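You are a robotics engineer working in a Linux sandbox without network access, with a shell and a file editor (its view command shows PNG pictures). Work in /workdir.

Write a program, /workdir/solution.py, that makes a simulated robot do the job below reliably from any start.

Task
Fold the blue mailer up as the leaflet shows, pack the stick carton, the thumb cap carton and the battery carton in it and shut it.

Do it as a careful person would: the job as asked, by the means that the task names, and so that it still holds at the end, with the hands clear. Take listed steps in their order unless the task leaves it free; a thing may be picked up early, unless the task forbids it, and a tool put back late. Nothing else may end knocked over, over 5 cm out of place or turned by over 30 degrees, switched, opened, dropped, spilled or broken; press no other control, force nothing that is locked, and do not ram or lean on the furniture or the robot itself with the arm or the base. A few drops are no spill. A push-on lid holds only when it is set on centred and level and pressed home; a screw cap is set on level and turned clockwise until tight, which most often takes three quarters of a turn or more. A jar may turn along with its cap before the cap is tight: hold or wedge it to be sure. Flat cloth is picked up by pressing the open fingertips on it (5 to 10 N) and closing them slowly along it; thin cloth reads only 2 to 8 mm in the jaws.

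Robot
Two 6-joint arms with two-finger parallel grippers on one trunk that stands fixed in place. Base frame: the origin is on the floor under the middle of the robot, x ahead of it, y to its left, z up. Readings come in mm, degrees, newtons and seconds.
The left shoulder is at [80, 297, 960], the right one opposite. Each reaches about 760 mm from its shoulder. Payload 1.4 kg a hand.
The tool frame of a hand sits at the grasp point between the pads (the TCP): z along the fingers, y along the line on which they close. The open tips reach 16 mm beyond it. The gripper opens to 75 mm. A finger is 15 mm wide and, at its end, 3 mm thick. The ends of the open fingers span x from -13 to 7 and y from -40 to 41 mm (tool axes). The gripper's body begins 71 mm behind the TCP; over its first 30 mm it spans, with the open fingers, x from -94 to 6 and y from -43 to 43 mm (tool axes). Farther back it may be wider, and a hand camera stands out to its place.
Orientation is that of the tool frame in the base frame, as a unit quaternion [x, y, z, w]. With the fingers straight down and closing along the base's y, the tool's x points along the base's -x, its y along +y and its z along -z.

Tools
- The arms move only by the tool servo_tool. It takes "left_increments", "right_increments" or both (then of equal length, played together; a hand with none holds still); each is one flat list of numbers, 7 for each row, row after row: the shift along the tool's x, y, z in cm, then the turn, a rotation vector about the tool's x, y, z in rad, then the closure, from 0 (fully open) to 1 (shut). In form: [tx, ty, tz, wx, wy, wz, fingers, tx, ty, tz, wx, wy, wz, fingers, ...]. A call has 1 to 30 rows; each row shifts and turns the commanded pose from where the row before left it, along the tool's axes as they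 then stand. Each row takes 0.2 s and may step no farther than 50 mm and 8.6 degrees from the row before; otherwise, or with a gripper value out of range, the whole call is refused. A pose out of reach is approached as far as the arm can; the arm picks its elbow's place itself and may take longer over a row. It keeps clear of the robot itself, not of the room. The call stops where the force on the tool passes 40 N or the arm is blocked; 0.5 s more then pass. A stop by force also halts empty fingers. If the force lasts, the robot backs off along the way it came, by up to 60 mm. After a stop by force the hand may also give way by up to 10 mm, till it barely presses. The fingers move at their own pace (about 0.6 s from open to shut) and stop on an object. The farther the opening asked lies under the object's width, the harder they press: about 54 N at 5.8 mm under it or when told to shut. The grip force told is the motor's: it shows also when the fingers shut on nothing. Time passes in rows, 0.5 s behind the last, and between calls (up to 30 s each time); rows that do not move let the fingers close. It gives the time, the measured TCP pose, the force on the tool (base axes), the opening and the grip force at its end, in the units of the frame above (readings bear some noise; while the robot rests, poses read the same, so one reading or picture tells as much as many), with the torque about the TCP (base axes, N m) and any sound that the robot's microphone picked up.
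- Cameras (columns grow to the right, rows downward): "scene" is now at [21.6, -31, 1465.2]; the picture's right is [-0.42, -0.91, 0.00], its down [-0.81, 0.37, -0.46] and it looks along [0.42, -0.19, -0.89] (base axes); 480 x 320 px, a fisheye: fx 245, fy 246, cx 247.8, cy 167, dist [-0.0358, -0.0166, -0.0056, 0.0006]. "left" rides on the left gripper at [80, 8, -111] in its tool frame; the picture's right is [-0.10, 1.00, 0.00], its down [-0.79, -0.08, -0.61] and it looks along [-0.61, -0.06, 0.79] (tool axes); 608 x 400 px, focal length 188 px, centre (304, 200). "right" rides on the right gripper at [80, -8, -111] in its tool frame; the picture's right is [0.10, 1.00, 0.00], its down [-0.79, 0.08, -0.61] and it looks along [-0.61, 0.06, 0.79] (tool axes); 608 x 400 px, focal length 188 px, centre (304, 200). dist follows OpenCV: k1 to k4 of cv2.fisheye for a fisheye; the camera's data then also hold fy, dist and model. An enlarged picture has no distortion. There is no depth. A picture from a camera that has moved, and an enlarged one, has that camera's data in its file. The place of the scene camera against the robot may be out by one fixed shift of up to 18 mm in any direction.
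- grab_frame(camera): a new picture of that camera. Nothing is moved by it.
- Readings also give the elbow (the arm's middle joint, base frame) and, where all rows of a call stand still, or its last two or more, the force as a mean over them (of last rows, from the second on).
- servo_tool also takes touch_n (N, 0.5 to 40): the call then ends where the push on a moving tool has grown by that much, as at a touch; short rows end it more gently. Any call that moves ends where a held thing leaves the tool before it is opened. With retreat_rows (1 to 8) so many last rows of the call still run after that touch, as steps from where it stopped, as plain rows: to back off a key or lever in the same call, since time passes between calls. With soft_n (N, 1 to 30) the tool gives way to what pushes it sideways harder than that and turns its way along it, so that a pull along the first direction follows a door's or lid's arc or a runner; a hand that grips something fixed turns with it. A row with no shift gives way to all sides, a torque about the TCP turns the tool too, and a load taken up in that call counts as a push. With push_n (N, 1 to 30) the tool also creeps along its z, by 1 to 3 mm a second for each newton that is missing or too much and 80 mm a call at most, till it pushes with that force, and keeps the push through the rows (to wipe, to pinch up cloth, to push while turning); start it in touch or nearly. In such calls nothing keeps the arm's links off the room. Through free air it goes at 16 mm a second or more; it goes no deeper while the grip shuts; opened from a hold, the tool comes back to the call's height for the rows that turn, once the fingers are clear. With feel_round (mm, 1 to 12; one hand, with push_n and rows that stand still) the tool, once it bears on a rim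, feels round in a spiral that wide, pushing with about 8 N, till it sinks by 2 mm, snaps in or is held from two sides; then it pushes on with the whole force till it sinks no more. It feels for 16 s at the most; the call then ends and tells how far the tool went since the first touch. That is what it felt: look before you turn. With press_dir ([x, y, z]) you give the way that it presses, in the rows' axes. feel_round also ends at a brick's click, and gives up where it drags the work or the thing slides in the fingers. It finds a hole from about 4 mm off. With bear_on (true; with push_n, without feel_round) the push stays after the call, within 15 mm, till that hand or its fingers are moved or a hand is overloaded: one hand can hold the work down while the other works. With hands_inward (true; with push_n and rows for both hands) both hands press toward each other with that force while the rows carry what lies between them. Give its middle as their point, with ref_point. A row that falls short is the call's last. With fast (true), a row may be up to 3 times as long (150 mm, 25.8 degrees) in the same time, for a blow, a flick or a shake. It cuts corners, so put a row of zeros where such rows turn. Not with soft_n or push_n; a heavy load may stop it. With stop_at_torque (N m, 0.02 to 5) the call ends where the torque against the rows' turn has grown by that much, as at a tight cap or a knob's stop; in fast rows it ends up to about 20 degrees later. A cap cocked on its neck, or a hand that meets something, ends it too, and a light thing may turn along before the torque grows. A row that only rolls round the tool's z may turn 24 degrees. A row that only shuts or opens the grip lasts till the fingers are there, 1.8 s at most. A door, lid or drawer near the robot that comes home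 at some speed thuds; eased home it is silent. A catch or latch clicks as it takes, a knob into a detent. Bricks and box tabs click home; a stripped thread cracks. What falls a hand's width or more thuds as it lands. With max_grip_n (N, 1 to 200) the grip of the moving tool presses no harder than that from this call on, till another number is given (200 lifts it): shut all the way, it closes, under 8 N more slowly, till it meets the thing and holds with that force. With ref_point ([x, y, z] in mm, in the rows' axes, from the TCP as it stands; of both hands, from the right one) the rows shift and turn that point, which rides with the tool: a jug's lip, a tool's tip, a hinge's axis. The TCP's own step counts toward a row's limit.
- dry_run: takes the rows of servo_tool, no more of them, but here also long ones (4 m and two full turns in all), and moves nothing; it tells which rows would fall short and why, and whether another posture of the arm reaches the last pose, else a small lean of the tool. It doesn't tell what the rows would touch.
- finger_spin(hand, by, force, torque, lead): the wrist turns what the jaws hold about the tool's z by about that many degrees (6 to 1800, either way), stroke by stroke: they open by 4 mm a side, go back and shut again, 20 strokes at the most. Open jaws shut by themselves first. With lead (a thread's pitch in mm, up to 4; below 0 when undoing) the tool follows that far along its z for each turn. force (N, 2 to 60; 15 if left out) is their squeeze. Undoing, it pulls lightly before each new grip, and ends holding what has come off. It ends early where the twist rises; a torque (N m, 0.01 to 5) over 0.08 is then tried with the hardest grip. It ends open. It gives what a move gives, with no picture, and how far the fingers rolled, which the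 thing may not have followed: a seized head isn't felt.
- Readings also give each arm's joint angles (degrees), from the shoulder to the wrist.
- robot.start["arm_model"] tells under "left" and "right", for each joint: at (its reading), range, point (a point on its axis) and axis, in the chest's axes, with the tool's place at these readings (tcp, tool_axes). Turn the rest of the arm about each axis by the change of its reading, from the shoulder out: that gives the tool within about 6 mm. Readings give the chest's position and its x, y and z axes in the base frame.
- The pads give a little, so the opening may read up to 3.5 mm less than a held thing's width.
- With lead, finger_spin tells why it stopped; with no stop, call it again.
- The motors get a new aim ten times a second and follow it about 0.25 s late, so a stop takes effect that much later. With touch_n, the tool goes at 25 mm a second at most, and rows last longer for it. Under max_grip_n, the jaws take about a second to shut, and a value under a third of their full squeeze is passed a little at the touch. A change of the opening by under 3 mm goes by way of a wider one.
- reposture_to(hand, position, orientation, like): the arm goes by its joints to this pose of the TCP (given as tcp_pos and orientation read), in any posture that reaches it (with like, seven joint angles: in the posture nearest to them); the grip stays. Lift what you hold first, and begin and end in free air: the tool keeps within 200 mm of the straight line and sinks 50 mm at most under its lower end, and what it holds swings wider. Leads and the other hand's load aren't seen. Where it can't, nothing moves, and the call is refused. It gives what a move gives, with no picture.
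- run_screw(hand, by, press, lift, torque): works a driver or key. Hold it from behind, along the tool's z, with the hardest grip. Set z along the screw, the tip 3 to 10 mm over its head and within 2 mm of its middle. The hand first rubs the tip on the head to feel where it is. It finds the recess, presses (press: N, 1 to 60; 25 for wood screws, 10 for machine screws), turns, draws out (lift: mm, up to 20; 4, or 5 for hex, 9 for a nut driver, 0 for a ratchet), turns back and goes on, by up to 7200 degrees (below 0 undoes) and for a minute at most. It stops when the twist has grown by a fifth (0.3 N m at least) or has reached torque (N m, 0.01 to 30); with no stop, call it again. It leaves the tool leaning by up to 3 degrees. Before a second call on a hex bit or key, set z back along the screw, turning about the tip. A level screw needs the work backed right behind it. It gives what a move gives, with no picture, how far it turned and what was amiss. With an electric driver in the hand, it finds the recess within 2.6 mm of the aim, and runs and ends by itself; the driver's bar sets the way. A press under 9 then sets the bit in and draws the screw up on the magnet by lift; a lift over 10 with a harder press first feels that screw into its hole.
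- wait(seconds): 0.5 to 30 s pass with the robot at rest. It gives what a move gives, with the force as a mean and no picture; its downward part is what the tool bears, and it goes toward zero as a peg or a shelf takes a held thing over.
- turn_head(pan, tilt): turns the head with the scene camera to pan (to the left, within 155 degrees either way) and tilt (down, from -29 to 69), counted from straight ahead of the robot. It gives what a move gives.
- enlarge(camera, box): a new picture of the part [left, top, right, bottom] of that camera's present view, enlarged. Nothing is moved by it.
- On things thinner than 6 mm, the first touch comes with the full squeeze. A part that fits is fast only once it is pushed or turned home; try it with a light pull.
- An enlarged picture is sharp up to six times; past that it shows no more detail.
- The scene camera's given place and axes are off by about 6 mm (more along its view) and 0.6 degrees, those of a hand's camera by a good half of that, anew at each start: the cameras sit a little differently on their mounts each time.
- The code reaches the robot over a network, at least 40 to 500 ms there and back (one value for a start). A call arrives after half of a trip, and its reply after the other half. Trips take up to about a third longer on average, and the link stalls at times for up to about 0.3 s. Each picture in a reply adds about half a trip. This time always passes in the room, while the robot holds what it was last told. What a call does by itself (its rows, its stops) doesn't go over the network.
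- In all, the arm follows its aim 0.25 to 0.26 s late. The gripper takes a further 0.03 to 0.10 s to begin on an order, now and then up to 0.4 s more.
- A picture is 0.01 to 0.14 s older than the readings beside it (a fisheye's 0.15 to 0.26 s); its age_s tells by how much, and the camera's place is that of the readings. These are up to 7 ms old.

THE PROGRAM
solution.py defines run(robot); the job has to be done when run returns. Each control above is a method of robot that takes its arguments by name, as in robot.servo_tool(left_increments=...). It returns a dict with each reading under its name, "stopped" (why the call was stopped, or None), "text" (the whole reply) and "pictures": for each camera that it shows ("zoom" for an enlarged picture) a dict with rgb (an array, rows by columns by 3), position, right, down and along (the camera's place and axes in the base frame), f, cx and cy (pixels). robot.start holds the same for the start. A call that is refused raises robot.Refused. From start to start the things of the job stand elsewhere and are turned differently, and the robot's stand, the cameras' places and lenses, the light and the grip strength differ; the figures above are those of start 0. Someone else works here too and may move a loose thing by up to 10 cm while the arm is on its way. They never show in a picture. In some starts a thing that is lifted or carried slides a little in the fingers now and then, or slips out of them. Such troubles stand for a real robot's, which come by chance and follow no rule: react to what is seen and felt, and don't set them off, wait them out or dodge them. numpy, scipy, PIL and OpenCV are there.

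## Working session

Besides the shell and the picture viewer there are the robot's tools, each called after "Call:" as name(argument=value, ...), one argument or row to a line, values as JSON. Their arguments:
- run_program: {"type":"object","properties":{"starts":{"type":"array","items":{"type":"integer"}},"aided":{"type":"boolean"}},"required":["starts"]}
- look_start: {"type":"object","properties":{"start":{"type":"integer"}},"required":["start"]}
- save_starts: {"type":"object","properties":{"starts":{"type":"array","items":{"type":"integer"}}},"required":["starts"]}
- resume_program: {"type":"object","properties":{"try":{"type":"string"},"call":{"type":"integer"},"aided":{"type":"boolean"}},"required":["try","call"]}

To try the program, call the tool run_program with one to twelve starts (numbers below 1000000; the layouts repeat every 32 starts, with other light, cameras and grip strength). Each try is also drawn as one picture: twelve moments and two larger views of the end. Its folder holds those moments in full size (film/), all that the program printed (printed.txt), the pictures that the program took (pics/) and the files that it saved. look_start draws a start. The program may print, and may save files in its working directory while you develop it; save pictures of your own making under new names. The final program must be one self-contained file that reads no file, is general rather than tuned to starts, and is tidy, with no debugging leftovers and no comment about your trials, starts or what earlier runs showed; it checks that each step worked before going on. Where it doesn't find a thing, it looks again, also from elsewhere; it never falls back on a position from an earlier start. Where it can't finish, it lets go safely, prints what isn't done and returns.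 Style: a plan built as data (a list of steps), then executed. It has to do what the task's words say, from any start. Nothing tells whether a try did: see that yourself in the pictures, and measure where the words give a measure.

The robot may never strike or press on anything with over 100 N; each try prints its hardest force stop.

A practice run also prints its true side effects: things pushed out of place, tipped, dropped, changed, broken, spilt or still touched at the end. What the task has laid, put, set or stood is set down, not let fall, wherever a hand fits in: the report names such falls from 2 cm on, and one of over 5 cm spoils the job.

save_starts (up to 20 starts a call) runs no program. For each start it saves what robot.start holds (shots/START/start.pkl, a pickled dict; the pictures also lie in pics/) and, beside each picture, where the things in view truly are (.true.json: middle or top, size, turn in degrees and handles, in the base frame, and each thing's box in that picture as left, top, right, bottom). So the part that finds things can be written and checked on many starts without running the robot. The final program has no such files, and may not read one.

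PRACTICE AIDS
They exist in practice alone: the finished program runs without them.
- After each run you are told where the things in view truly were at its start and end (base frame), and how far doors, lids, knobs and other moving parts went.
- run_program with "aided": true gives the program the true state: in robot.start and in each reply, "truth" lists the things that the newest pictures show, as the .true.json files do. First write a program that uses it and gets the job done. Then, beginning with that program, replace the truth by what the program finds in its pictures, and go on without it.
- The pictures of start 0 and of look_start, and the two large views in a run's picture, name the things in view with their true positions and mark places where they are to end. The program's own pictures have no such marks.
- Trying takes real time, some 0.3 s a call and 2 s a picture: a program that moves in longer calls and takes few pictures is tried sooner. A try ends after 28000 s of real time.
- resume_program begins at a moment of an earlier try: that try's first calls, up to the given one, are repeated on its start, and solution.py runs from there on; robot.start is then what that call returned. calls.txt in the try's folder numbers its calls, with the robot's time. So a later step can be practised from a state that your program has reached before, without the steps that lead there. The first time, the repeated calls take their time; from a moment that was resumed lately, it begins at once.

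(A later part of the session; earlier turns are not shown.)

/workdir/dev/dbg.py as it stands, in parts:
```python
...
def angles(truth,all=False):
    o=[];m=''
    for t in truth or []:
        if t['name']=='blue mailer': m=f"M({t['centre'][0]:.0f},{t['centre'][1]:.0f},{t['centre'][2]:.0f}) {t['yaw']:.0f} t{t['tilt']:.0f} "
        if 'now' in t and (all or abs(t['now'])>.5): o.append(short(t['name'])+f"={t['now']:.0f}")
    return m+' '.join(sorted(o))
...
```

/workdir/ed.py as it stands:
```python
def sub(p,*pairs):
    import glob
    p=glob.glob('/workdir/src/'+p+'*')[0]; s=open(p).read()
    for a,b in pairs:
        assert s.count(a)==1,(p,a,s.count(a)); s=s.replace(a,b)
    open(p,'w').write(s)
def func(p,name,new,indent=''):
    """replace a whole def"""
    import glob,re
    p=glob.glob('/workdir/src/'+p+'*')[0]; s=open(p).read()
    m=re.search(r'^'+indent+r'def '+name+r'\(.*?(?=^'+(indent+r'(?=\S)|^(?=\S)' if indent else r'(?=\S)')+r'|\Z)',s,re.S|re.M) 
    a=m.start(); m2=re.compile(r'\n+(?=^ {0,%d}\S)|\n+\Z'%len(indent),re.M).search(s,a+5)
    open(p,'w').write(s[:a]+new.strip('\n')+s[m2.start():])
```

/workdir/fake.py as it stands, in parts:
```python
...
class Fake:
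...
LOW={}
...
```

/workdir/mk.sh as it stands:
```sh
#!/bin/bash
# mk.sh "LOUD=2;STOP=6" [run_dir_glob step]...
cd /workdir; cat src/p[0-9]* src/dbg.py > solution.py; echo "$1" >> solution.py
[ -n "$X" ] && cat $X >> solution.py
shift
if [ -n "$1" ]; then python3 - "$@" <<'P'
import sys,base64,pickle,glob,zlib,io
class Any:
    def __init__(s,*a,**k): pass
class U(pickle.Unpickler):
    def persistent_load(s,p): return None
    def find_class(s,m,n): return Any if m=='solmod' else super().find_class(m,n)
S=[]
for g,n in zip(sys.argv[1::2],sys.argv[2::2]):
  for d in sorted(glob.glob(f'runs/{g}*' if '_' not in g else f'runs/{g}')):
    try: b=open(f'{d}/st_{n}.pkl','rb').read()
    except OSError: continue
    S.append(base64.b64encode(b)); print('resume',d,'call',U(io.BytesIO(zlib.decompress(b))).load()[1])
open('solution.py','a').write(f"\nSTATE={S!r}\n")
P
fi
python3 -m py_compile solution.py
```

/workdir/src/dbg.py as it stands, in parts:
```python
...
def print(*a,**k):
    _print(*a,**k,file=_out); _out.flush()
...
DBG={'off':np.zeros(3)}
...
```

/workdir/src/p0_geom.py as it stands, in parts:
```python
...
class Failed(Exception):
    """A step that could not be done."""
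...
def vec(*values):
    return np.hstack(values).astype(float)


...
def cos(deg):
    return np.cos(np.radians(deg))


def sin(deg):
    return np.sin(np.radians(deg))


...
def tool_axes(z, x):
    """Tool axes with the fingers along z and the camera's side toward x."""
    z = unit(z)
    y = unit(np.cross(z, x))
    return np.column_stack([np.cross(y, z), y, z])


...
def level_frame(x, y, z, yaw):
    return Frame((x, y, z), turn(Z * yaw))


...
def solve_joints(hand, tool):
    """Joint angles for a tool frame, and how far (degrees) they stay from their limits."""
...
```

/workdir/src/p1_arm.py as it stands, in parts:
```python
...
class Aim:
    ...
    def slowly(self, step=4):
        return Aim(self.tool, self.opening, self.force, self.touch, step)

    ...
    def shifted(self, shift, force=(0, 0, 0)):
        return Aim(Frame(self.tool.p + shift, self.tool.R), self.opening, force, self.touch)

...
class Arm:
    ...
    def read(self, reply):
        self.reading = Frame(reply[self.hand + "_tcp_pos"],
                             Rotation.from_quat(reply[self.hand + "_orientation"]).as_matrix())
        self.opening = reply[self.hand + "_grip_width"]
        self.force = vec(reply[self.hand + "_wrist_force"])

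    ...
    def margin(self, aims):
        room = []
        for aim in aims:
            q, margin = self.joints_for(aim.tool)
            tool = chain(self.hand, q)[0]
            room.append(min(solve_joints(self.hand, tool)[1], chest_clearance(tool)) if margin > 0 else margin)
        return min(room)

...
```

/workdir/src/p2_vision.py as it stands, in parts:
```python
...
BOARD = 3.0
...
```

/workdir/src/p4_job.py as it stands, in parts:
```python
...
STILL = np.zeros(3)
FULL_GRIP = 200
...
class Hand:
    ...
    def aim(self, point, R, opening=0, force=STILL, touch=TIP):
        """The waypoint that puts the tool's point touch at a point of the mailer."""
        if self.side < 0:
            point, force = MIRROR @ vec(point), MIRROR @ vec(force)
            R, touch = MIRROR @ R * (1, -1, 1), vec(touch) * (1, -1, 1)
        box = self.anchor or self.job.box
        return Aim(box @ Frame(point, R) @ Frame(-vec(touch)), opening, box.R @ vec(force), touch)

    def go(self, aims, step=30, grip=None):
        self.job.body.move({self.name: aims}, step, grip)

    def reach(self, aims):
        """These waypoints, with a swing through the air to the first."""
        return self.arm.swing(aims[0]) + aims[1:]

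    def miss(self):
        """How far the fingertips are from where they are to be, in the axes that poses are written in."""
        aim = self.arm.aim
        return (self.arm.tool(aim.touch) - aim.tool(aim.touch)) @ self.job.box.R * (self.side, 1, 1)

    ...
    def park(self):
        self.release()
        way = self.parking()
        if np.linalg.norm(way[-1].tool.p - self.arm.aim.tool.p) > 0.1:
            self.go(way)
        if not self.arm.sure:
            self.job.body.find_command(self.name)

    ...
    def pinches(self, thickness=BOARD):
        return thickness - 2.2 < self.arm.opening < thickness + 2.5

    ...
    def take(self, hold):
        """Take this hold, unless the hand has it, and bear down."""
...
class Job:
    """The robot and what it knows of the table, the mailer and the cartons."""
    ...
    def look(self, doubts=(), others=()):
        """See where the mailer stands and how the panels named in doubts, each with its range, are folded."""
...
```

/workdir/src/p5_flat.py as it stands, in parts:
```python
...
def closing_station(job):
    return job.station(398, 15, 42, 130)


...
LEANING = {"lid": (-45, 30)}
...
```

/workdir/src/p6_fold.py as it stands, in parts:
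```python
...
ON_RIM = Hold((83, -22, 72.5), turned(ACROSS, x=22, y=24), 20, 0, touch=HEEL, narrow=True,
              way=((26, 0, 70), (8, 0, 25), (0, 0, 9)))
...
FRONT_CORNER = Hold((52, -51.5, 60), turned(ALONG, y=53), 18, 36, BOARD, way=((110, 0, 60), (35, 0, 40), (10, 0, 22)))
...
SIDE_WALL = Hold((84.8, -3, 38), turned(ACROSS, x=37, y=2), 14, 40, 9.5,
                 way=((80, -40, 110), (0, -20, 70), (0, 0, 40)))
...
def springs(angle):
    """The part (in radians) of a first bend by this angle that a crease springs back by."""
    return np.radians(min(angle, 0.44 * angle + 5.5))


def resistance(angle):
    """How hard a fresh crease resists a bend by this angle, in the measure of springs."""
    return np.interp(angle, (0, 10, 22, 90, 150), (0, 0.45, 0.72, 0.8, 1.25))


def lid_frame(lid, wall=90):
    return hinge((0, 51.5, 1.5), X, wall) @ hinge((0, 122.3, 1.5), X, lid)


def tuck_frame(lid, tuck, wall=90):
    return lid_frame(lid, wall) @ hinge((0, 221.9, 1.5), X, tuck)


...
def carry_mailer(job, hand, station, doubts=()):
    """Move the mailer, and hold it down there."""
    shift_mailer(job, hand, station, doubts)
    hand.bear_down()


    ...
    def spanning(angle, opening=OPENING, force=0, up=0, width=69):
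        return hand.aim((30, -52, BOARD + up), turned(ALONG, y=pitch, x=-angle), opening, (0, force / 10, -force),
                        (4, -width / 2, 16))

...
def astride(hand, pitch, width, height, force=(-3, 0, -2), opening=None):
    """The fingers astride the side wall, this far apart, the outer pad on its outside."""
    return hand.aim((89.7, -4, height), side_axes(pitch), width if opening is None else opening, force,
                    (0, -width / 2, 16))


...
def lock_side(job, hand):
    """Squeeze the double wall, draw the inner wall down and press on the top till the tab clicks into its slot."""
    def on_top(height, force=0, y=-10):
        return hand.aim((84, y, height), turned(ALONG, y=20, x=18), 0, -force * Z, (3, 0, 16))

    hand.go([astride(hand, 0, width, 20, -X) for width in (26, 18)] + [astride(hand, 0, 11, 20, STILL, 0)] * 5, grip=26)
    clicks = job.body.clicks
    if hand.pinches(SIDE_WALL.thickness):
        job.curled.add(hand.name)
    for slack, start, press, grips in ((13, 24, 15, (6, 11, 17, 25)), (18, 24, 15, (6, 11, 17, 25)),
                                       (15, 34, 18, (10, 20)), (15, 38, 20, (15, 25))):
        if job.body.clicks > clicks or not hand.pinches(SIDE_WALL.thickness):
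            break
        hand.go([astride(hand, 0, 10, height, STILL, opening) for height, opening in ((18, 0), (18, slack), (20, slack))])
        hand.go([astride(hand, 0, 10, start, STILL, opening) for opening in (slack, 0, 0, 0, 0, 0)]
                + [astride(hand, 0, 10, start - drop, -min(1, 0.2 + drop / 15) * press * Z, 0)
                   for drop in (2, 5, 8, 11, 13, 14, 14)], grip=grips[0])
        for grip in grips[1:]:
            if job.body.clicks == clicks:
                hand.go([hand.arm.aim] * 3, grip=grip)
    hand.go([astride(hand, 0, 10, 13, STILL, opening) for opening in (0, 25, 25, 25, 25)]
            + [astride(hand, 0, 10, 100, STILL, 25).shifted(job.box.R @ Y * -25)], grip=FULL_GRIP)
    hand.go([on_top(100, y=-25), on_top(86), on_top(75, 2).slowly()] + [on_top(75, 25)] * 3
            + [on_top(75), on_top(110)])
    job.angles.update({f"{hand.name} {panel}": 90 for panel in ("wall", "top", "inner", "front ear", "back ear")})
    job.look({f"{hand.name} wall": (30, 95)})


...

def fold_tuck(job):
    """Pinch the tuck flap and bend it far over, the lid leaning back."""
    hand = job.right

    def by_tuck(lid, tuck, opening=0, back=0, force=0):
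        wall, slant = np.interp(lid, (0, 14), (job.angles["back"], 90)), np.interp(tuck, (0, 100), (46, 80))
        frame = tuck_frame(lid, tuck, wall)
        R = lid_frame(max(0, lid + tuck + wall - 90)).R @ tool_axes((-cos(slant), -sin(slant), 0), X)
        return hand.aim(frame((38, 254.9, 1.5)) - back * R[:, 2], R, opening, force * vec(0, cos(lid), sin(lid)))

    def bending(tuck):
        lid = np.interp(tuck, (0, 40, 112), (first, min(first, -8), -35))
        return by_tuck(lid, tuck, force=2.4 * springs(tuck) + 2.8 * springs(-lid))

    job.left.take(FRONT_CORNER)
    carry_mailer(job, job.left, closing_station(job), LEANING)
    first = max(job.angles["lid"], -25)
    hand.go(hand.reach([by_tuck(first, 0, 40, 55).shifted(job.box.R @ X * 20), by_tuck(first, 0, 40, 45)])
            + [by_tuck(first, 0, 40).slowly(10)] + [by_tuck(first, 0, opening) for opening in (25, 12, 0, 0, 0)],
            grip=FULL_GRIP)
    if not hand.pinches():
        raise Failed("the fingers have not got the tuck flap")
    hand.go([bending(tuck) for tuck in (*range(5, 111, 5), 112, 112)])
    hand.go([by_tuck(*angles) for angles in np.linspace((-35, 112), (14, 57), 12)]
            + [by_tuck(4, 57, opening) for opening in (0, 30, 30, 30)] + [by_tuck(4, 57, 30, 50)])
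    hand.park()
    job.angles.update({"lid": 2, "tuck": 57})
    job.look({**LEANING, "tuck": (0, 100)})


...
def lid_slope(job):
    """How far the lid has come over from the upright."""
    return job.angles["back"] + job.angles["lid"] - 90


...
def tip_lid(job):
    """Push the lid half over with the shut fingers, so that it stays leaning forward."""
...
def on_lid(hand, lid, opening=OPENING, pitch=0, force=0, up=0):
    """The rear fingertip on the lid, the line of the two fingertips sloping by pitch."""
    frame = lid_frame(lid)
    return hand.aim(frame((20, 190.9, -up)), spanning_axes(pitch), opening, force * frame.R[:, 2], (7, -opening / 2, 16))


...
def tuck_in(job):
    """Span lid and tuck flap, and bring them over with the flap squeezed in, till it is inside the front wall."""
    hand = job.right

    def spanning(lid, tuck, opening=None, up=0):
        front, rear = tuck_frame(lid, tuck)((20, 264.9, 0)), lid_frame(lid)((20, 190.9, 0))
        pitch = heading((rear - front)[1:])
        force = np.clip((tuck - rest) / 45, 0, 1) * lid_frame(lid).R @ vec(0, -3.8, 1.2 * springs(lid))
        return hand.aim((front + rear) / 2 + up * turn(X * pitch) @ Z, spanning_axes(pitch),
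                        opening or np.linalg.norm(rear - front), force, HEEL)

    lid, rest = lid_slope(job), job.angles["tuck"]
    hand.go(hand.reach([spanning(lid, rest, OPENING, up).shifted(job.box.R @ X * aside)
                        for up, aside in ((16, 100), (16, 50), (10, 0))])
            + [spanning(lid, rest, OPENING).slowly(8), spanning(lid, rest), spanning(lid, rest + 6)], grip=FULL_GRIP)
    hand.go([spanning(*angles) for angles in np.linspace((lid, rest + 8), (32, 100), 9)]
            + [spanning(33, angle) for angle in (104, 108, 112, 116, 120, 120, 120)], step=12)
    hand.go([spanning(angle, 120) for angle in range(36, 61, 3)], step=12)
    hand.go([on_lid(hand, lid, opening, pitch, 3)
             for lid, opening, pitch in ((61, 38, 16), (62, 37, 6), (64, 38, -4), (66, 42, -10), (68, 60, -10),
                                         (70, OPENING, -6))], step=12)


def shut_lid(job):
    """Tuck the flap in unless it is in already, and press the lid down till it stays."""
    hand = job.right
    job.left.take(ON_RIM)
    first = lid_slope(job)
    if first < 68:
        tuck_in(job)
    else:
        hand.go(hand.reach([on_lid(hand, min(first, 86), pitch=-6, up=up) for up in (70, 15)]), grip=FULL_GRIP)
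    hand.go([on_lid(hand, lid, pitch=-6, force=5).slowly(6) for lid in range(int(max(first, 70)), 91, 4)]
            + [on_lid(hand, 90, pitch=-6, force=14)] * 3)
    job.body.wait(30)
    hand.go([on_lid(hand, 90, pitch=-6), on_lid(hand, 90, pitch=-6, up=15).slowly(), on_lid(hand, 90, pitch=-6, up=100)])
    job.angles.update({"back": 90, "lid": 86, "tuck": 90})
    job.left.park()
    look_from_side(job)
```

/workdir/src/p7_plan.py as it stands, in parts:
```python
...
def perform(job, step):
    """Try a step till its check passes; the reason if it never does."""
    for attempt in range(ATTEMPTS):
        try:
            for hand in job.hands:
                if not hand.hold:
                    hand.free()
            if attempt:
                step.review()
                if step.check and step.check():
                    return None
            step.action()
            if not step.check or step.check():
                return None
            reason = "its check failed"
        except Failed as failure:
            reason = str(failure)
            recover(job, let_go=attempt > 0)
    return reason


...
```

```bash
cd /workdir && cat > x14.py <<'P'
import sys; sys.argv=['x','99:99']
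exec(open('fake.py').read().split("args=[a for")[0])
np.set_printoptions(precision=0,suppress=True)
F=Fake(0); J=F.job=Job(F); J.table.front,J.table.right=200,-300; hand=J.right
def by_tuck(lid, tuck, slant,opening=0, back=0, most=200):
    frame = tuck_frame(lid, tuck, 90)
    R = lid_frame(min(most,max(0, lid + tuck))).R @ tool_axes((-cos(slant), -sin(slant), 0), X)
    return hand.aim(frame((38, 254.9, 1.5)) - back * R[:, 2], R, opening)
for x in (398,420):
  J.box=level_frame(x,17,740,-90)
  for most in (200,85,70):
    for slant in (30,46,60,75):
        print(x,most,slant,[(round(hand.arm.margin([by_tuck(l,t,slant,0,b,most)])),) [0] for l,t,b in((54,45,55),(54,45,0),(57,45,0),(45,45,0),(35,45,0),(20,45,0),(0,45,0))],solve_joints('right',by_tuck(54,45,slant,0,0,most).tool)[0])
P
python3 x14.py
```

```text
398 200 30 [-74, -53, -56, -38, -14, 19, 38] [  44.   69.  157. -141.   74.  -96.]
398 200 46 [-72, -52, -56, -34, -7, 21, 43] [  58.   70.  153. -140.  103.  -98.]
398 200 60 [-62, -46, -51, -26, 3, 27, 50] [  66.   68.  147. -134.  126. -100.]
398 200 75 [-54, -41, -48, -16, 17, 38, 62] [  72.   67.  137. -129.  145. -105.]
398 85 30 [-61, -38, -40, -31, -14, 19, 38] [  44.   56.  163. -126.   74.  -86.]
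398 85 46 [-53, -32, -34, -25, -7, 21, 43] [  58.   52.  161. -120.  104.  -86.]
398 85 60 [-31, -20, -22, -15, 3, 27, 50] [  67.   48.  156. -108.  127.  -84.]
398 85 75 [-5, -5, -7, -1, 17, 38, 62] [ 72.  45. 147. -93. 147. -81.]
398 70 30 [-28, -14, -17, -5, 4, 19, 38] [  43.   36.  166. -102.   72.  -76.]
398 70 46 [-6, 0, -3, 7, 14, 21, 43] [ 56.  29. 164. -88. 100. -73.]
398 70 60 [2, 8, 1, 19, 21, 27, 50] [ 65.  25. 158. -72. 121. -69.]
398 70 75 [3, 8, 1, 27, 32, 38, 62] [ 70.  25. 146. -50. 140. -60.]
420 200 30 [-66, -47, -51, -32, -9, 23, 43] [  40.   67.  154. -135.   70.  -96.]
420 200 46 [-67, -47, -52, -30, -4, 25, 47] [  53.   68.  151. -135.   99.  -97.]
420 200 60 [-58, -43, -48, -23, 4, 30, 54] [  62.   66.  146. -131.  121.  -99.]
420 200 75 [-50, -38, -44, -14, 17, 41, 61] [  68.   66.  136. -126.  142. -103.]
420 85 30 [-52, -32, -34, -25, -9, 23, 43] [  40.   53.  160. -120.   70.  -87.]
420 85 46 [-47, -28, -30, -22, -4, 25, 47] [  53.   51.  159. -116.   99.  -86.]
420 85 60 [-30, -18, -20, -13, 4, 30, 54] [  62.   48.  154. -106.  122.  -85.]
420 85 75 [-7, -5, -6, -1, 17, 41, 61] [ 68.  46. 145. -93. 143. -82.]
420 70 30 [-19, -9, -12, -1, 7, 23, 43] [ 39.  35. 162. -97.  68. -77.]
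420 70 46 [-3, 2, 0, 9, 17, 25, 47] [ 51.  29. 161. -86.  96. -74.]
420 70 60 [10, 16, 14, 21, 23, 30, 54] [ 60.  26. 155. -71. 117. -70.]
420 70 75 [15, 19, 13, 32, 34, 41, 61] [ 66.  26. 145. -52. 136. -63.]
```

```bash
cd /workdir && python3 - <<'P'
from ed import *
func('p6','fold_tuck','''
def bend_tuck(job, first, rest):
    """Pinch the tuck flap, the lid standing at first and the flap at rest; lean the lid back and bend the flap far over."""
    hand, wide = job.right, 60 if rest else 40

    def by_tuck(lid, tuck, opening=0, back=0, force=0):
        wall, slant = np.interp(lid, (0, 14), (job.angles["back"], 90)), np.interp(tuck, (0, 100), (46, 80))
        slope = np.clip(lid + tuck + wall - 90, 0, 65 if lid > 20 else 90)
        R = lid_frame(slope).R @ tool_axes((-cos(slant), -sin(slant), 0), X)
        return hand.aim(tuck_frame(lid, tuck, wall)((38, 254.9, 1.5)) - back * R[:, 2], R, opening,
                        force * vec(0, cos(lid), sin(lid)))

    def bending(tuck):
        lid = np.interp(tuck, (0, 40, 112), (first, min(first, -8), -35))
        return by_tuck(lid, tuck, force=2.4 * springs(tuck) + 2.8 * springs(-lid))

    hand.go(hand.reach([by_tuck(first, rest, wide, 55).shifted(job.box.R @ X * 20), by_tuck(first, rest, wide, 45)])
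            + [by_tuck(first, rest, wide).slowly(10)]
            + [by_tuck(first, rest, opening) for opening in (25, 12, 0, 0, 0)], grip=FULL_GRIP)
    if not hand.pinches():
        raise Failed("the fingers have not got the tuck flap")
    if rest:
        hand.go([by_tuck(lid, rest, force=1.5 * resistance(first - lid)) for lid in np.arange(first, -8, -5)], step=12)
    hand.go([bending(tuck) for tuck in (*range(rest + 5, 111, 5), 112, 112)])
    hand.go([by_tuck(*angles) for angles in np.linspace((-35, 112), (14, 57), 12)]
            + [by_tuck(4, 57, opening) for opening in (0, 30, 30, 30)] + [by_tuck(4, 57, 30, 50)])
    hand.park()
    job.angles.update({"lid": 2, "tuck": 57})
    job.look({**LEANING, "tuck": (0, 100)})


def fold_tuck(job):
    job.left.take(FRONT_CORNER)
    carry_mailer(job, job.left, closing_station(job), LEANING)
    bend_tuck(job, max(job.angles["lid"], -25), 0)
''')
sub('p6',('''        force = np.clip((tuck - rest) / 45, 0, 1) * lid_frame(lid).R @ vec(0, -3.8, 1.2 * springs(lid))
''','''        onward = np.interp(lid, (33, 60), (-0.6 - restraint, 0.4 - restraint / 2))
        force = np.clip((tuck - rest) / 45, 0, 1) * lid_frame(lid).R @ vec(0, -3.8, onward)
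'''),
('''    lid, rest = lid_slope(job), job.angles["tuck"]
''','''    lid, rest, restraint = lid_slope(job), job.angles["tuck"], 0
'''),
('''            + [spanning(33, angle) for angle in (104, 108, 112, 116, 120, 120, 120)], step=12)
    hand.go([spanning(angle, 120) for angle in range(36, 61, 3)], step=12)
''','''            + [spanning(33, angle) for angle in (104, 108, 112, 112)], step=12)
    restraint = np.clip((hand.miss() @ lid_frame(33).R[:, 2] - 4) / 8, 0, 1.2)
    hand.go([spanning(33, angle) for angle in (112, 114, 117, 120, 123, 123, 123)], step=12)
    hand.go([spanning(angle, 123) for angle in range(36, 61, 3)], step=12)
'''),
('''    """Tuck the flap in unless it is in already, and press the lid down till it stays."""
    hand = job.right
    job.left.take(ON_RIM)
    first = lid_slope(job)
    if first < 68:
''','''    """Tuck the flap in unless it is in already, and press the lid down till it stays.

    A lid that has come far over with its flap outside is first opened again."""
    hand = job.right
    job.left.take(ON_RIM)
    if 42 < lid_slope(job) < 68 and job.angles["tuck"] < 75:
        bend_tuck(job, lid_slope(job), 45)
        tip_lid(job)
    first = lid_slope(job)
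    if first <= 42:
'''),
('''    clicks = job.body.clicks
    if hand.pinches(SIDE_WALL.thickness):
        job.curled.add(hand.name)
''','''    if hand.arm.opening > 2 * BOARD:
        job.curled.add(hand.name)
    for height in (13, 10):
        if hand.arm.opening > SIDE_WALL.thickness + 2.5:
            hand.go([astride(hand, 0, width, height, STILL) for width in (30, 30, 30, 20)]
                    + [astride(hand, 0, 11, height, STILL, 0)] * 5, grip=FULL_GRIP)
'''),
('''    hand.go([astride(hand, 0, width, 20, -X) for width in (26, 18)]''','''    clicks = job.body.clicks
    hand.go([astride(hand, 0, width, 20, -X) for width in (26, 18)]'''))
sub('p7',('''        except Failed as failure:
            reason = str(failure)''','''        except (Failed, ValueError) as failure:
            reason = str(failure)'''))
P
grep -n "def lock_side" -A32 src/p6*; grep -h -B3 "heard: click" runs/107_start*/log.txt | grep -v "^--" | awk '/heard/{print prev; print $0} {prev=$0}' | grep -v heard | awk '{print $3}' | sort | uniq -c; python3 - <<'P'
import glob,re
for d in sorted(glob.glob('/workdir/runs/107_start*')):
    L=open(d+'/log.txt').read().splitlines(); o=[]; k=0
    for l in L:
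        if 'roll_side' in l: k=0
        if re.search(r'\d [lr] lock_side',l): k+=1
        if 'heard' in l: o.append((l.split(':')[-1].strip()[:12],k))
    print(d[-8:],o)
P
```

```text
303:def lock_side(job, hand):
304-    """Squeeze the double wall, draw the inner wall down and press on the top till the tab clicks into its slot."""
305-    def on_top(height, force=0, y=-10):
306-        return hand.aim((84, y, height), turned(ALONG, y=20, x=18), 0, -force * Z, (3, 0, 16))
307-
308-    clicks = job.body.clicks
309-    hand.go([astride(hand, 0, width, 20, -X) for width in (26, 18)] + [astride(hand, 0, 11, 20, STILL, 0)] * 5, grip=26)
310-    if hand.arm.opening > 2 * BOARD:
311-        job.curled.add(hand.name)
312-    for height in (13, 10):
313-        if hand.arm.opening > SIDE_WALL.thickness + 2.5:
314-            hand.go([astride(hand, 0, width, height, STILL) for width in (30, 30, 30, 20)]
315-                    + [astride(hand, 0, 11, height, STILL, 0)] * 5, grip=FULL_GRIP)
316-    for slack, start, press, grips in ((13, 24, 15, (6, 11, 17, 25)), (18, 24, 15, (6, 11, 17, 25)),
317-                                       (15, 34, 18, (10, 20)), (15, 38, 20, (15, 25))):
318-        if job.body.clicks > clicks or not hand.pinches(SIDE_WALL.thickness):
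319-            break
320-        hand.go([astride(hand, 0, 10, height, STILL, opening) for height, opening in ((18, 0), (18, slack), (20, slack))])
321-        hand.go([astride(hand, 0, 10, start, STILL, opening) for opening in (slack, 0, 0, 0, 0, 0)]
322-                + [astride(hand, 0, 10, start - drop, -min(1, 0.2 + drop / 15) * press * Z, 0)
323-                   for drop in (2, 5, 8, 11, 13, 14, 14)], grip=grips[0])
324-        for grip in grips[1:]:
325-            if job.body.clicks == clicks:
326-                hand.go([hand.arm.aim] * 3, grip=grip)
327-    hand.go([astride(hand, 0, 10, 13, STILL, opening) for opening in (0, 25, 25, 25, 25)]
328-            + [astride(hand, 0, 10, 100, STILL, 25).shifted(job.box.R @ Y * -25)], grip=FULL_GRIP)
329-    hand.go([on_top(100, y=-25), on_top(86), on_top(75, 2).slowly()] + [on_top(75, 25)] * 3
330-            + [on_top(75), on_top(110)])
331-    job.angles.update({f"{hand.name} {panel}": 90 for panel in ("wall", "top", "inner", "front ear", "back ear")})
332-    job.look({f"{hand.name} wall": (30, 95)})
333-
334-
335-def open_wide(job):
     24 lock_side
start103 [('click', 2), ('click', 2)]
start104 [('click', 2), ('click', 7)]
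start105 [('click', 2), ('click', 2)]
start111 [('click', 2), ('click', 2)]
start112 [('click', 2), ('click', 2)]
start117 [('click', 2), ('click', 2)]
start122 [('click', 2), ('click', 2)]
start125 [('click', 2), ('click', 2)]
start127 [('click', 2), ('click', 2)]
_start68 [('click', 3), ('click', 7)]
_start83 [('click', 2), ('click', 2)]
_start94 [('click', 2), ('click', 2)]
```

```bash
cd /workdir && cat > force.py <<'P'
_tuck_in=tuck_in
def tuck_in(job):
    c=[t for t in SPY.start['truth'] if t['name']=='blue mailer'][0]['centre']
    if DBG.get('forced') or not any(np.hypot(c[0]-x,c[1]-y)<3 for x,y in((354,169),(429,134),(371,124),(421,73))): return _tuck_in(job)
    DBG['forced']=1; hand=job.right; first=lid_slope(job); print('  ! forced')
    hand.go(hand.reach([on_lid(hand,first,pitch=-35,up=u).shifted(job.box.R@X*a) for u,a in((20,100),(20,50),(12,0))])+[on_lid(hand,l,pitch=np.interp(l,(20,70),(-35,-6)),force=1).slowly(10) for l in range(int(first),71,4)],grip=FULL_GRIP)
P
cat > x15.py <<'P'
import sys; sys.argv=['x','99:99','-a']
exec(open('fake.py').read().split("args=[a for")[0])
for x in (398,420):
    F=Fake(0); J=F.job=Job(F); J.table.front,J.table.right=200,-300; J.box=level_frame(x,17,740,-90); J.stepno=27
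    for h in J.hands: h.park()
    J.angles.update({'back':91,'lid':53,'tuck':48}); LOW.clear(); shut_lid(J)
    print(x,*[f"\n {k}={LOW[k]:.0f} {LOW[k+'@']}" for k in('ll','rl','lm','rm','lc','rc','arms') if k in LOW])
P
python3 x15.py; python3 fake.py 1 2 3 10 13 17 20 22 23 24 -a 10:30 | cut -c1-170; rm -rf keep/src_108; cp -r src keep/src_108; X=force.py ./mk.sh "LOUD=2"
```

```text
398 
 ll=1 [-90. -21.  88.] q[ 23.  21. 133.  12.  85.  29.] 
 rl=19 [ 27. -53.  94.] q[ 34.  29. 120.  18.  56. -42.] 
 lm=15 [-383. -128.  230.] q[-22.  -1. 106.  73.  90. -22.] 
 rm=7 [  92. -118.  152.] q[ 70.   1. 168. -52. 126. -61.] 
 lc=30 [-90. -21.  88.] q[ 23.  21. 133.  12.  85.  29.] 
 rc=12 [  92. -118.  152.] q[ 70.   1. 168. -52. 126. -61.] 
 arms=40 [14, 8]bend_tuck
420 
 ll=-1 [-90. -21.  88.] q[ 22.  25. 128.  13.  84.  27.] 
 rl=17 [ 27. -53.  94.] q[ 32.  32. 114.  22.  55. -44.] 
 lm=15 [-383. -150.  230.] q[-22.  -1. 106.  73.  90. -22.] 
 rm=8 [  92. -118.  152.] q[ 64.   3. 167. -55. 121. -64.] 
 lc=52 [-90. -21.  88.] q[ 22.  25. 128.  13.  84.  27.] 
 rc=27 [  92. -118.  152.] q[ 64.   3. 167. -55. 121. -64.] 
 arms=40 [14, 8]bend_tuck
1 15 roll the left wall over 226 arms=17 [34, 34]bear_down
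1 23 fold the tuck flap 148 arms=11 [8, 19]bend_tuck
1 c:g(590, -140) c:w(656, -140) c:o(518, -140) | |
2 15 roll the left wall over 226 arms=17 [34, 34]bear_down
2 23 fold the tuck flap 148 arms=11 [8, 19]bend_tuck
2 c:o(518, -254) | |
3 15 roll the left wall over 226 arms=17 [34, 34]bear_down
3 23 fold the tuck flap 148 arms=11 [8, 19]bend_tuck
3 c:w(510, -214) c:g(516, -142) c:o(582, -214) | |
10 15 roll the left wall over 230 arms=17 [34, 34]bear_down
10 23 fold the tuck flap 148 arms=11 [8, 19]bend_tuck
10 c:o(650, -76) c:w(512, -88) r d:g(566, 23) c:g(578, -88) | |
13 15 roll the left wall over 226 arms=17 [34, 34]bear_down
13 23 fold the tuck flap 148 arms=11 [8, 19]bend_tuck
13 c:g(512, -156) c:w(578, -156) r d:o(439, -18) c:o(620, -84) | |
17 15 roll the left wall over 230 arms=17 [34, 34]bear_down
17 23 fold the tuck flap 148 arms=11 [8, 19]bend_tuck
17 c:w(514, -108) r d:o(582, 5) c:o(586, -108) | |
20 15 roll the left wall over 226 arms=17 [34, 34]bear_down
20 23 fold the tuck flap 148 arms=11 [8, 19]bend_tuck
20 c:g(508, -142) c:o(574, -142) c:w(646, -142) | |
22 15 roll the left wall over 226 arms=17 [34, 34]bear_down
22 23 fold the tuck flap 148 arms=11 [8, 19]bend_tuck
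22 c:o(586, -244) | |
23 15 roll the left wall over 226 arms=17 [34, 34]bear_down
23 23 fold the tuck flap 148 arms=11 [8, 19]bend_tuck
23 c:w(514, -260) | | r d:g(618, -160)
24 15 roll the left wall over 226 arms=17 [34, 34]bear_down
24 23 fold the tuck flap 148 arms=11 [8, 19]bend_tuck
24 | |
```

```bash
cd /workdir && wc -l solution.py && tail -30 solution.py
```

```text
2143 solution.py
    SPY.job=job
    if EXTRA: return EXTRA(job)
    for i,step in list(enumerate(make_plan(job)))[first:STOP]:
        save_state(job,i); chk=step.check
        def check():
            ok=chk()
            if not ok: print('  ! check',SPY.n,tangles())
            return ok
        if chk: step.check=check
        reason=perform(job,step)
        if LOUD or reason: print(f'{i} {step.name[:26]} c{SPY.n} {_time.time()-t0:.0f}s',reason or '',tangles())
        if reason: _print(i,step.name,reason); return
    _print('END'); save_state(job,i+1); print('END',SPY.n,f'{_time.time()-t0:.0f}s',tangles(True))
SPLIT={}
def go(h,aims,*a,**k):
    f=sys._getframe(1).f_code.co_name; n=SPLIT.get(f)
    if not n: return _go3(h,f,aims,*a,**k)
    for i in range(0,len(aims),n): _go3(h,f,aims[i:i+n],*a,pic=True,**k)
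def _go3(h,f,*a,pic=False,**k):
    _go(h,*a,**k)
    if pic or LOUD>=3 and h.job.box and f not in('park','release','calibrate_hands'): h.job.body.close_up((h.job.box((0,20,50))+h.arm.tool.p)/2,170); h.job.body.wait(0.5)
    if LOUD>=2 and h.job.box: print(f'      {SPY.n} {h.name[0]} {f}',h.job.box.inverse()(h.arm.aim.tool(h.arm.aim.touch))*(h.side,1,1) if pic else '',h.miss(),'F',h.arm.force@h.job.box.R*(h.side,1,1),f'w{h.arm.opening:.1f}',tangles())
Hand.go=go
LOUD=2
_tuck_in=tuck_in
def tuck_in(job):
    c=[t for t in SPY.start['truth'] if t['name']=='blue mailer'][0]['centre']
    if DBG.get('forced') or not any(np.hypot(c[0]-x,c[1]-y)<3 for x,y in((354,169),(429,134),(371,124),(421,73))): return _tuck_in(job)
    DBG['forced']=1; hand=job.right; first=lid_slope(job); print('  ! forced')
    hand.go(hand.reach([on_lid(hand,first,pitch=-35,up=u).shifted(job.box.R@X*a) for u,a in((20,100),(20,50),(12,0))])+[on_lid(hand,l,pitch=np.interp(l,(20,70),(-35,-6)),force=1).slowly(10) for l in range(int(first),71,4)],grip=FULL_GRIP)
```

Call:
run_program(
  starts=[68,125,129,130,131,138,141,145,148,150,151,152],
  aided=true,
)

```text
start 68: the program ran to its end; ended at 1093 s after 394 calls; force stops 0; side effects: none; picture: runs/108_start68/film.png
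truly, at the start (base frame, mm): blue mailer middle [454.0, 231.0, 741.0], turned -76.0 degrees; stick carton middle [505.0, -78.0, 748.0], turned 29.0 degrees; blue mailer inside top [458.0, 232.0, 743.0], turned -76.0 degrees; thumb cap carton middle [641.0, -45.0, 748.0], turned 89.0 degrees; battery carton middle [654.0, 36.0, 748.0], turned 28.0 degrees; blue mailer front wall middle [370.0, 210.0, 741.0], turned to 0.0 degrees (shut 90.0, open 0.0); blue mailer right front ear middle [398.0, 106.0, 741.0], turned to -0.0 degrees (shut 90.0, open 0.0); blue mailer left front ear middle [345.0, 315.0, 741.0], turned to -0.0 degrees (shut 90.0, open 0.0); blue mailer right outer wall middle [485.0, 111.0, 741.0], turned to -0.0 degrees (shut 90.0, open 0.0); blue mailer left outer wall middle [424.0, 352.0, 741.0], turned to -0.0 degrees (shut 90.0, open 0.0); blue mailer right wall top middle [495.0, 74.0, 741.0], turned to -0.0 degrees (shut 90.0, open 0.0); blue mailer left wall top middle [414.0, 389.0, 741.0], turned to -0.0 degrees (shut 90.0, open 0.0); blue mailer right inner wall middle [504.0, 37.0, 741.0], turned to -0.0 degrees (shut 90.0, open 0.0); blue mailer back wall middle [539.0, 253.0, 741.0], turned to -0.0 degrees (shut 90.0, open 0.0); blue mailer left inner wall middle [405.0, 426.0, 741.0], turned to -0.0 degrees (shut 90.0, open 0.0); blue mailer right back ear middle [564.0, 148.0, 741.0], turned to 0.0 degrees (shut 90.0, open 0.0)
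truly, at the end (base frame, mm): blue mailer middle [402.0, 19.0, 741.0], turned -89.0 degrees; stick carton middle [394.0, 46.0, 751.0], turned 1.0 degrees; blue mailer inside top [406.0, 19.0, 743.0], turned -89.0 degrees; thumb cap carton middle [395.0, -7.0, 751.0], turned 2.0 degrees; battery carton middle [411.0, 21.0, 768.0], turned 0.0 degrees; yellow lead middle [451.0, 524.0, 743.0]; yellow plug middle [522.0, 501.0, 746.0], turned -90.0 degrees; black lead middle [451.0, 618.0, 743.0]; yellow plug middle [522.0, 547.0, 746.0], turned -90.0 degrees; blue mailer left wall top middle [401.0, 104.0, 812.0], turned to 94.0 degrees (shut 90.0, open 0.0); blue mailer left front ear middle [373.0, 103.0, 775.0], turned to 90.0 degrees (shut 90.0, open 0.0); black plug middle [520.0, 595.0, 746.0], turned -90.0 degrees; blue mailer left outer wall middle [401.0, 107.0, 777.0], turned to 89.7 degrees (shut 90.0, open 0.0); blue mailer right wall top middle [404.0, -66.0, 813.0], turned to 81.8 degrees (shut 90.0, open 0.0); blue mailer left inner wall middle [401.0, 100.0, 777.0], turned to 85.4 degrees (shut 90.0, open 0.0); blue mailer right front ear middle [376.0, -67.0, 775.0], turned to 89.5 degrees (shut 90.0, open 0.0)
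truly, parts that move: blue mailer front wall turns from 90 (shut) to 0 (open) degrees: 0 at the start, -48.3 to 157.6 on the way, 90.8 at the end; blue mailer right front ear turns from 90 (shut) to 0 (open) degrees: -0 at the start, -60.3 to 169.9 on the way, 89.5 at the end; blue mailer left front ear turns from 90 (shut) to 0 (open) degrees: -0 at the start, -60.3 to 164.8 on the way, 90 at the end; blue mailer right outer wall turns from 90 (shut) to 0 (open) degrees: -0 at the start, -2.8 to 90.3 on the way, 89.7 at the end; blue mailer left outer wall turns from 90 (shut) to 0 (open) degrees: -0 at the start, -3 to 90.5 on the way, 89.7 at the end; blue mailer right wall top turns from 90 (shut) to 0 (open) degrees: -0 at the start, -1.5 to 99 on the way, 81.8 at the end; blue mailer left wall top turns from 90 (shut) to 0 (open) degrees: -0 at the start, -0 to 94.3 on the way, 94 at the end; blue mailer right inner wall turns from 90 (shut) to 0 (open) degrees: -0 at the start, -1.5 to 112.3 on the way, 97.5 at the end
END

start 125: the program ran to its end; ended at 1050 s after 382 calls; force stops 1, the hardest at 40 N; side effects: none; picture: runs/108_start125/film.png
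truly, at the start (base frame, mm): blue mailer middle [348.0, 96.0, 741.0], turned -78.0 degrees; stick carton middle [420.0, -203.0, 748.0], turned -44.0 degrees; blue mailer inside top [352.0, 97.0, 743.0], turned -78.0 degrees; thumb cap carton middle [547.0, -184.0, 748.0], turned 98.0 degrees; battery carton middle [276.0, -207.0, 748.0], turned -92.0 degrees; blue mailer front wall middle [263.0, 78.0, 741.0], turned to 0.0 degrees (shut 90.0, open 0.0); blue mailer right front ear middle [287.0, -27.0, 741.0], turned to -0.0 degrees (shut 90.0, open 0.0); blue mailer back wall middle [433.0, 114.0, 741.0], turned to -0.0 degrees (shut 90.0, open 0.0); blue mailer left front ear middle [242.0, 183.0, 741.0], turned to -0.0 degrees (shut 90.0, open 0.0); blue mailer right outer wall middle [374.0, -25.0, 741.0], turned to -0.0 degrees (shut 90.0, open 0.0); blue mailer right inner wall middle [390.0, -100.0, 741.0], turned to -0.0 degrees (shut 90.0, open 0.0); blue mailer left outer wall middle [322.0, 217.0, 741.0], turned to -0.0 degrees (shut 90.0, open 0.0); blue mailer right back ear middle [454.0, 9.0, 741.0], turned to 0.0 degrees (shut 90.0, open 0.0); blue mailer right wall top middle [382.0, -63.0, 741.0], turned to -0.0 degrees (shut 90.0, open 0.0); blue mailer left back ear middle [409.0, 219.0, 741.0], turned to 0.0 degrees (shut 90.0, open 0.0); blue mailer left wall top middle [314.0, 255.0, 741.0], turned to -0.0 degrees (shut 90.0, open 0.0)
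truly, at the end (base frame, mm): blue mailer middle [399.0, 17.0, 741.0], turned -90.0 degrees; blue mailer inside top [403.0, 17.0, 743.0], turned -90.0 degrees; yellow lead middle [301.0, 424.0, 743.0]; yellow plug middle [373.0, 401.0, 746.0], turned -90.0 degrees; yellow plug middle [373.0, 447.0, 746.0], turned -90.0 degrees; black lead middle [301.0, 518.0, 743.0]; black plug middle [370.0, 495.0, 746.0], turned -90.0 degrees; black plug middle [370.0, 541.0, 746.0], turned -90.0 degrees; red plug middle [373.0, 589.0, 746.0], turned -90.0 degrees; blue mailer left wall top middle [399.0, 102.0, 812.0], turned to 94.0 degrees (shut 90.0, open 0.0); blue mailer right wall top middle [399.0, -68.0, 813.0], turned to 86.5 degrees (shut 90.0, open 0.0); blue mailer left front ear middle [371.0, 102.0, 775.0], turned to 90.0 degrees (shut 90.0, open 0.0); blue mailer left outer wall middle [399.0, 106.0, 777.0], turned to 89.6 degrees (shut 90.0, open 0.0); blue mailer right front ear middle [370.0, -68.0, 775.0], turned to 89.5 degrees (shut 90.0, open 0.0); blue mailer left inner wall middle [399.0, 98.0, 777.0], turned to 85.4 degrees (shut 90.0, open 0.0); blue mailer right outer wall middle [399.0, -71.0, 777.0], turned to 89.6 degrees (shut 90.0, open 0.0)
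truly, parts that move: blue mailer front wall turns from 90 (shut) to 0 (open) degrees: 0 at the start, -48.4 to 156.8 on the way, 91 at the end; blue mailer right front ear turns from 90 (shut) to 0 (open) degrees: -0 at the start, -57.8 to 162.7 on the way, 89.5 at the end; blue mailer back wall turns from 90 (shut) to 0 (open) degrees: -0 at the start, -0.1 to 138.8 on the way, 88.4 at the end; blue mailer left front ear turns from 90 (shut) to 0 (open) degrees: -0 at the start, -57.8 to 164.1 on the way, 90 at the end; blue mailer right outer wall turns from 90 (shut) to 0 (open) degrees: -0 at the start, -2.8 to 90.3 on the way, 89.6 at the end; blue mailer right inner wall turns from 90 (shut) to 0 (open) degrees: -0 at the start, -1.5 to 111.5 on the way, 92.9 at the end; blue mailer left outer wall turns from 90 (shut) to 0 (open) degrees: -0 at the start, -3 to 90.5 on the way, 89.6 at the end; blue mailer right back ear turns from 90 (shut) to 0 (open) degrees: 0 at the start, 0 to 142.1 on the way, 89.4 at the end
END

start 129: the program ran to its end; ended at 1431 s after 478 calls; force stops 0; side effects: none; picture: runs/108_start129/film.png
truly, at the start (base frame, mm): blue mailer middle [354.0, 169.0, 741.0], turned -89.0 degrees; stick carton middle [537.0, -88.0, 748.0], turned -109.0 degrees; blue mailer inside top [358.0, 169.0, 743.0], turned -89.0 degrees; thumb cap carton middle [358.0, -127.0, 748.0], turned -134.0 degrees; battery carton middle [449.0, -27.0, 748.0], turned 172.0 degrees; blue mailer back wall middle [441.0, 170.0, 741.0], turned to -0.0 degrees (shut 90.0, open 0.0); blue mailer front wall middle [267.0, 167.0, 741.0], turned to 0.0 degrees (shut 90.0, open 0.0); blue mailer right inner wall middle [357.0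, -32.0, 741.0], turned to -0.0 degrees (shut 90.0, open 0.0); blue mailer right outer wall middle [355.0, 45.0, 741.0], turned to -0.0 degrees (shut 90.0, open 0.0); blue mailer right back ear middle [441.0, 62.0, 741.0], turned to 0.0 degrees (shut 90.0, open 0.0); blue mailer left outer wall middle [352.0, 293.0, 741.0], turned to -0.0 degrees (shut 90.0, open 0.0); blue mailer right front ear middle [270.0, 60.0, 741.0], turned to -0.0 degrees (shut 90.0, open 0.0); blue mailer right wall top middle [356.0, 6.0, 741.0], turned to -0.0 degrees (shut 90.0, open 0.0); blue mailer left back ear middle [437.0, 278.0, 741.0], turned to 0.0 degrees (shut 90.0, open 0.0); blue mailer left front ear middle [266.0, 275.0, 741.0], turned to -0.0 degrees (shut 90.0, open 0.0); blue mailer lid middle [526.0, 171.0, 741.0], turned to -0.0 degrees (shut 90.0, open 0.0)
truly, at the end (base frame, mm): blue mailer middle [415.0, 11.0, 741.0], turned -99.0 degrees; blue mailer inside top [419.0, 10.0, 743.0], turned -99.0 degrees; thumb cap carton middle [409.0, -16.0, 751.0], turned 173.0 degrees; battery carton middle [422.0, 12.0, 768.0], turned 172.0 degrees; blue mailer right wall top middle [402.0, -73.0, 813.0], turned to 82.6 degrees (shut 90.0, open 0.0); blue mailer right lid wing middle [402.0, -61.0, 818.0], turned to 98.0 degrees (shut 90.0, open 0.0); blue mailer right outer wall middle [402.0, -77.0, 777.0], turned to 89.7 degrees (shut 90.0, open 0.0); blue mailer right inner wall middle [403.0, -70.0, 779.0], turned to 96.8 degrees (shut 90.0, open 0.0); blue mailer right back ear middle [431.0, -78.0, 776.0], turned to 89.5 degrees (shut 90.0, open 0.0); blue mailer right front ear middle [375.0, -69.0, 775.0], turned to 89.5 degrees (shut 90.0, open 0.0); blue mailer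 lid middle [427.0, 9.0, 840.0], turned to 57.3 degrees (shut 90.0, open 0.0); blue mailer tuck flap middle [354.0, 20.0, 869.0], turned to 32.2 degrees (shut 90.0, open 0.0); blue mailer back wall middle [467.0, 3.0, 777.0], turned to 88.8 degrees (shut 90.0, open 0.0); blue mailer front wall middle [365.0, 19.0, 777.0], turned to 91.1 degrees (shut 90.0, open 0.0); blue mailer left lid wing middle [425.0, 85.0, 818.0], turned to 94.4 degrees (shut 90.0, open 0.0); blue mailer left wall top middle [428.0, 95.0, 812.0], turned to 93.8 degrees (shut 90.0, open 0.0)
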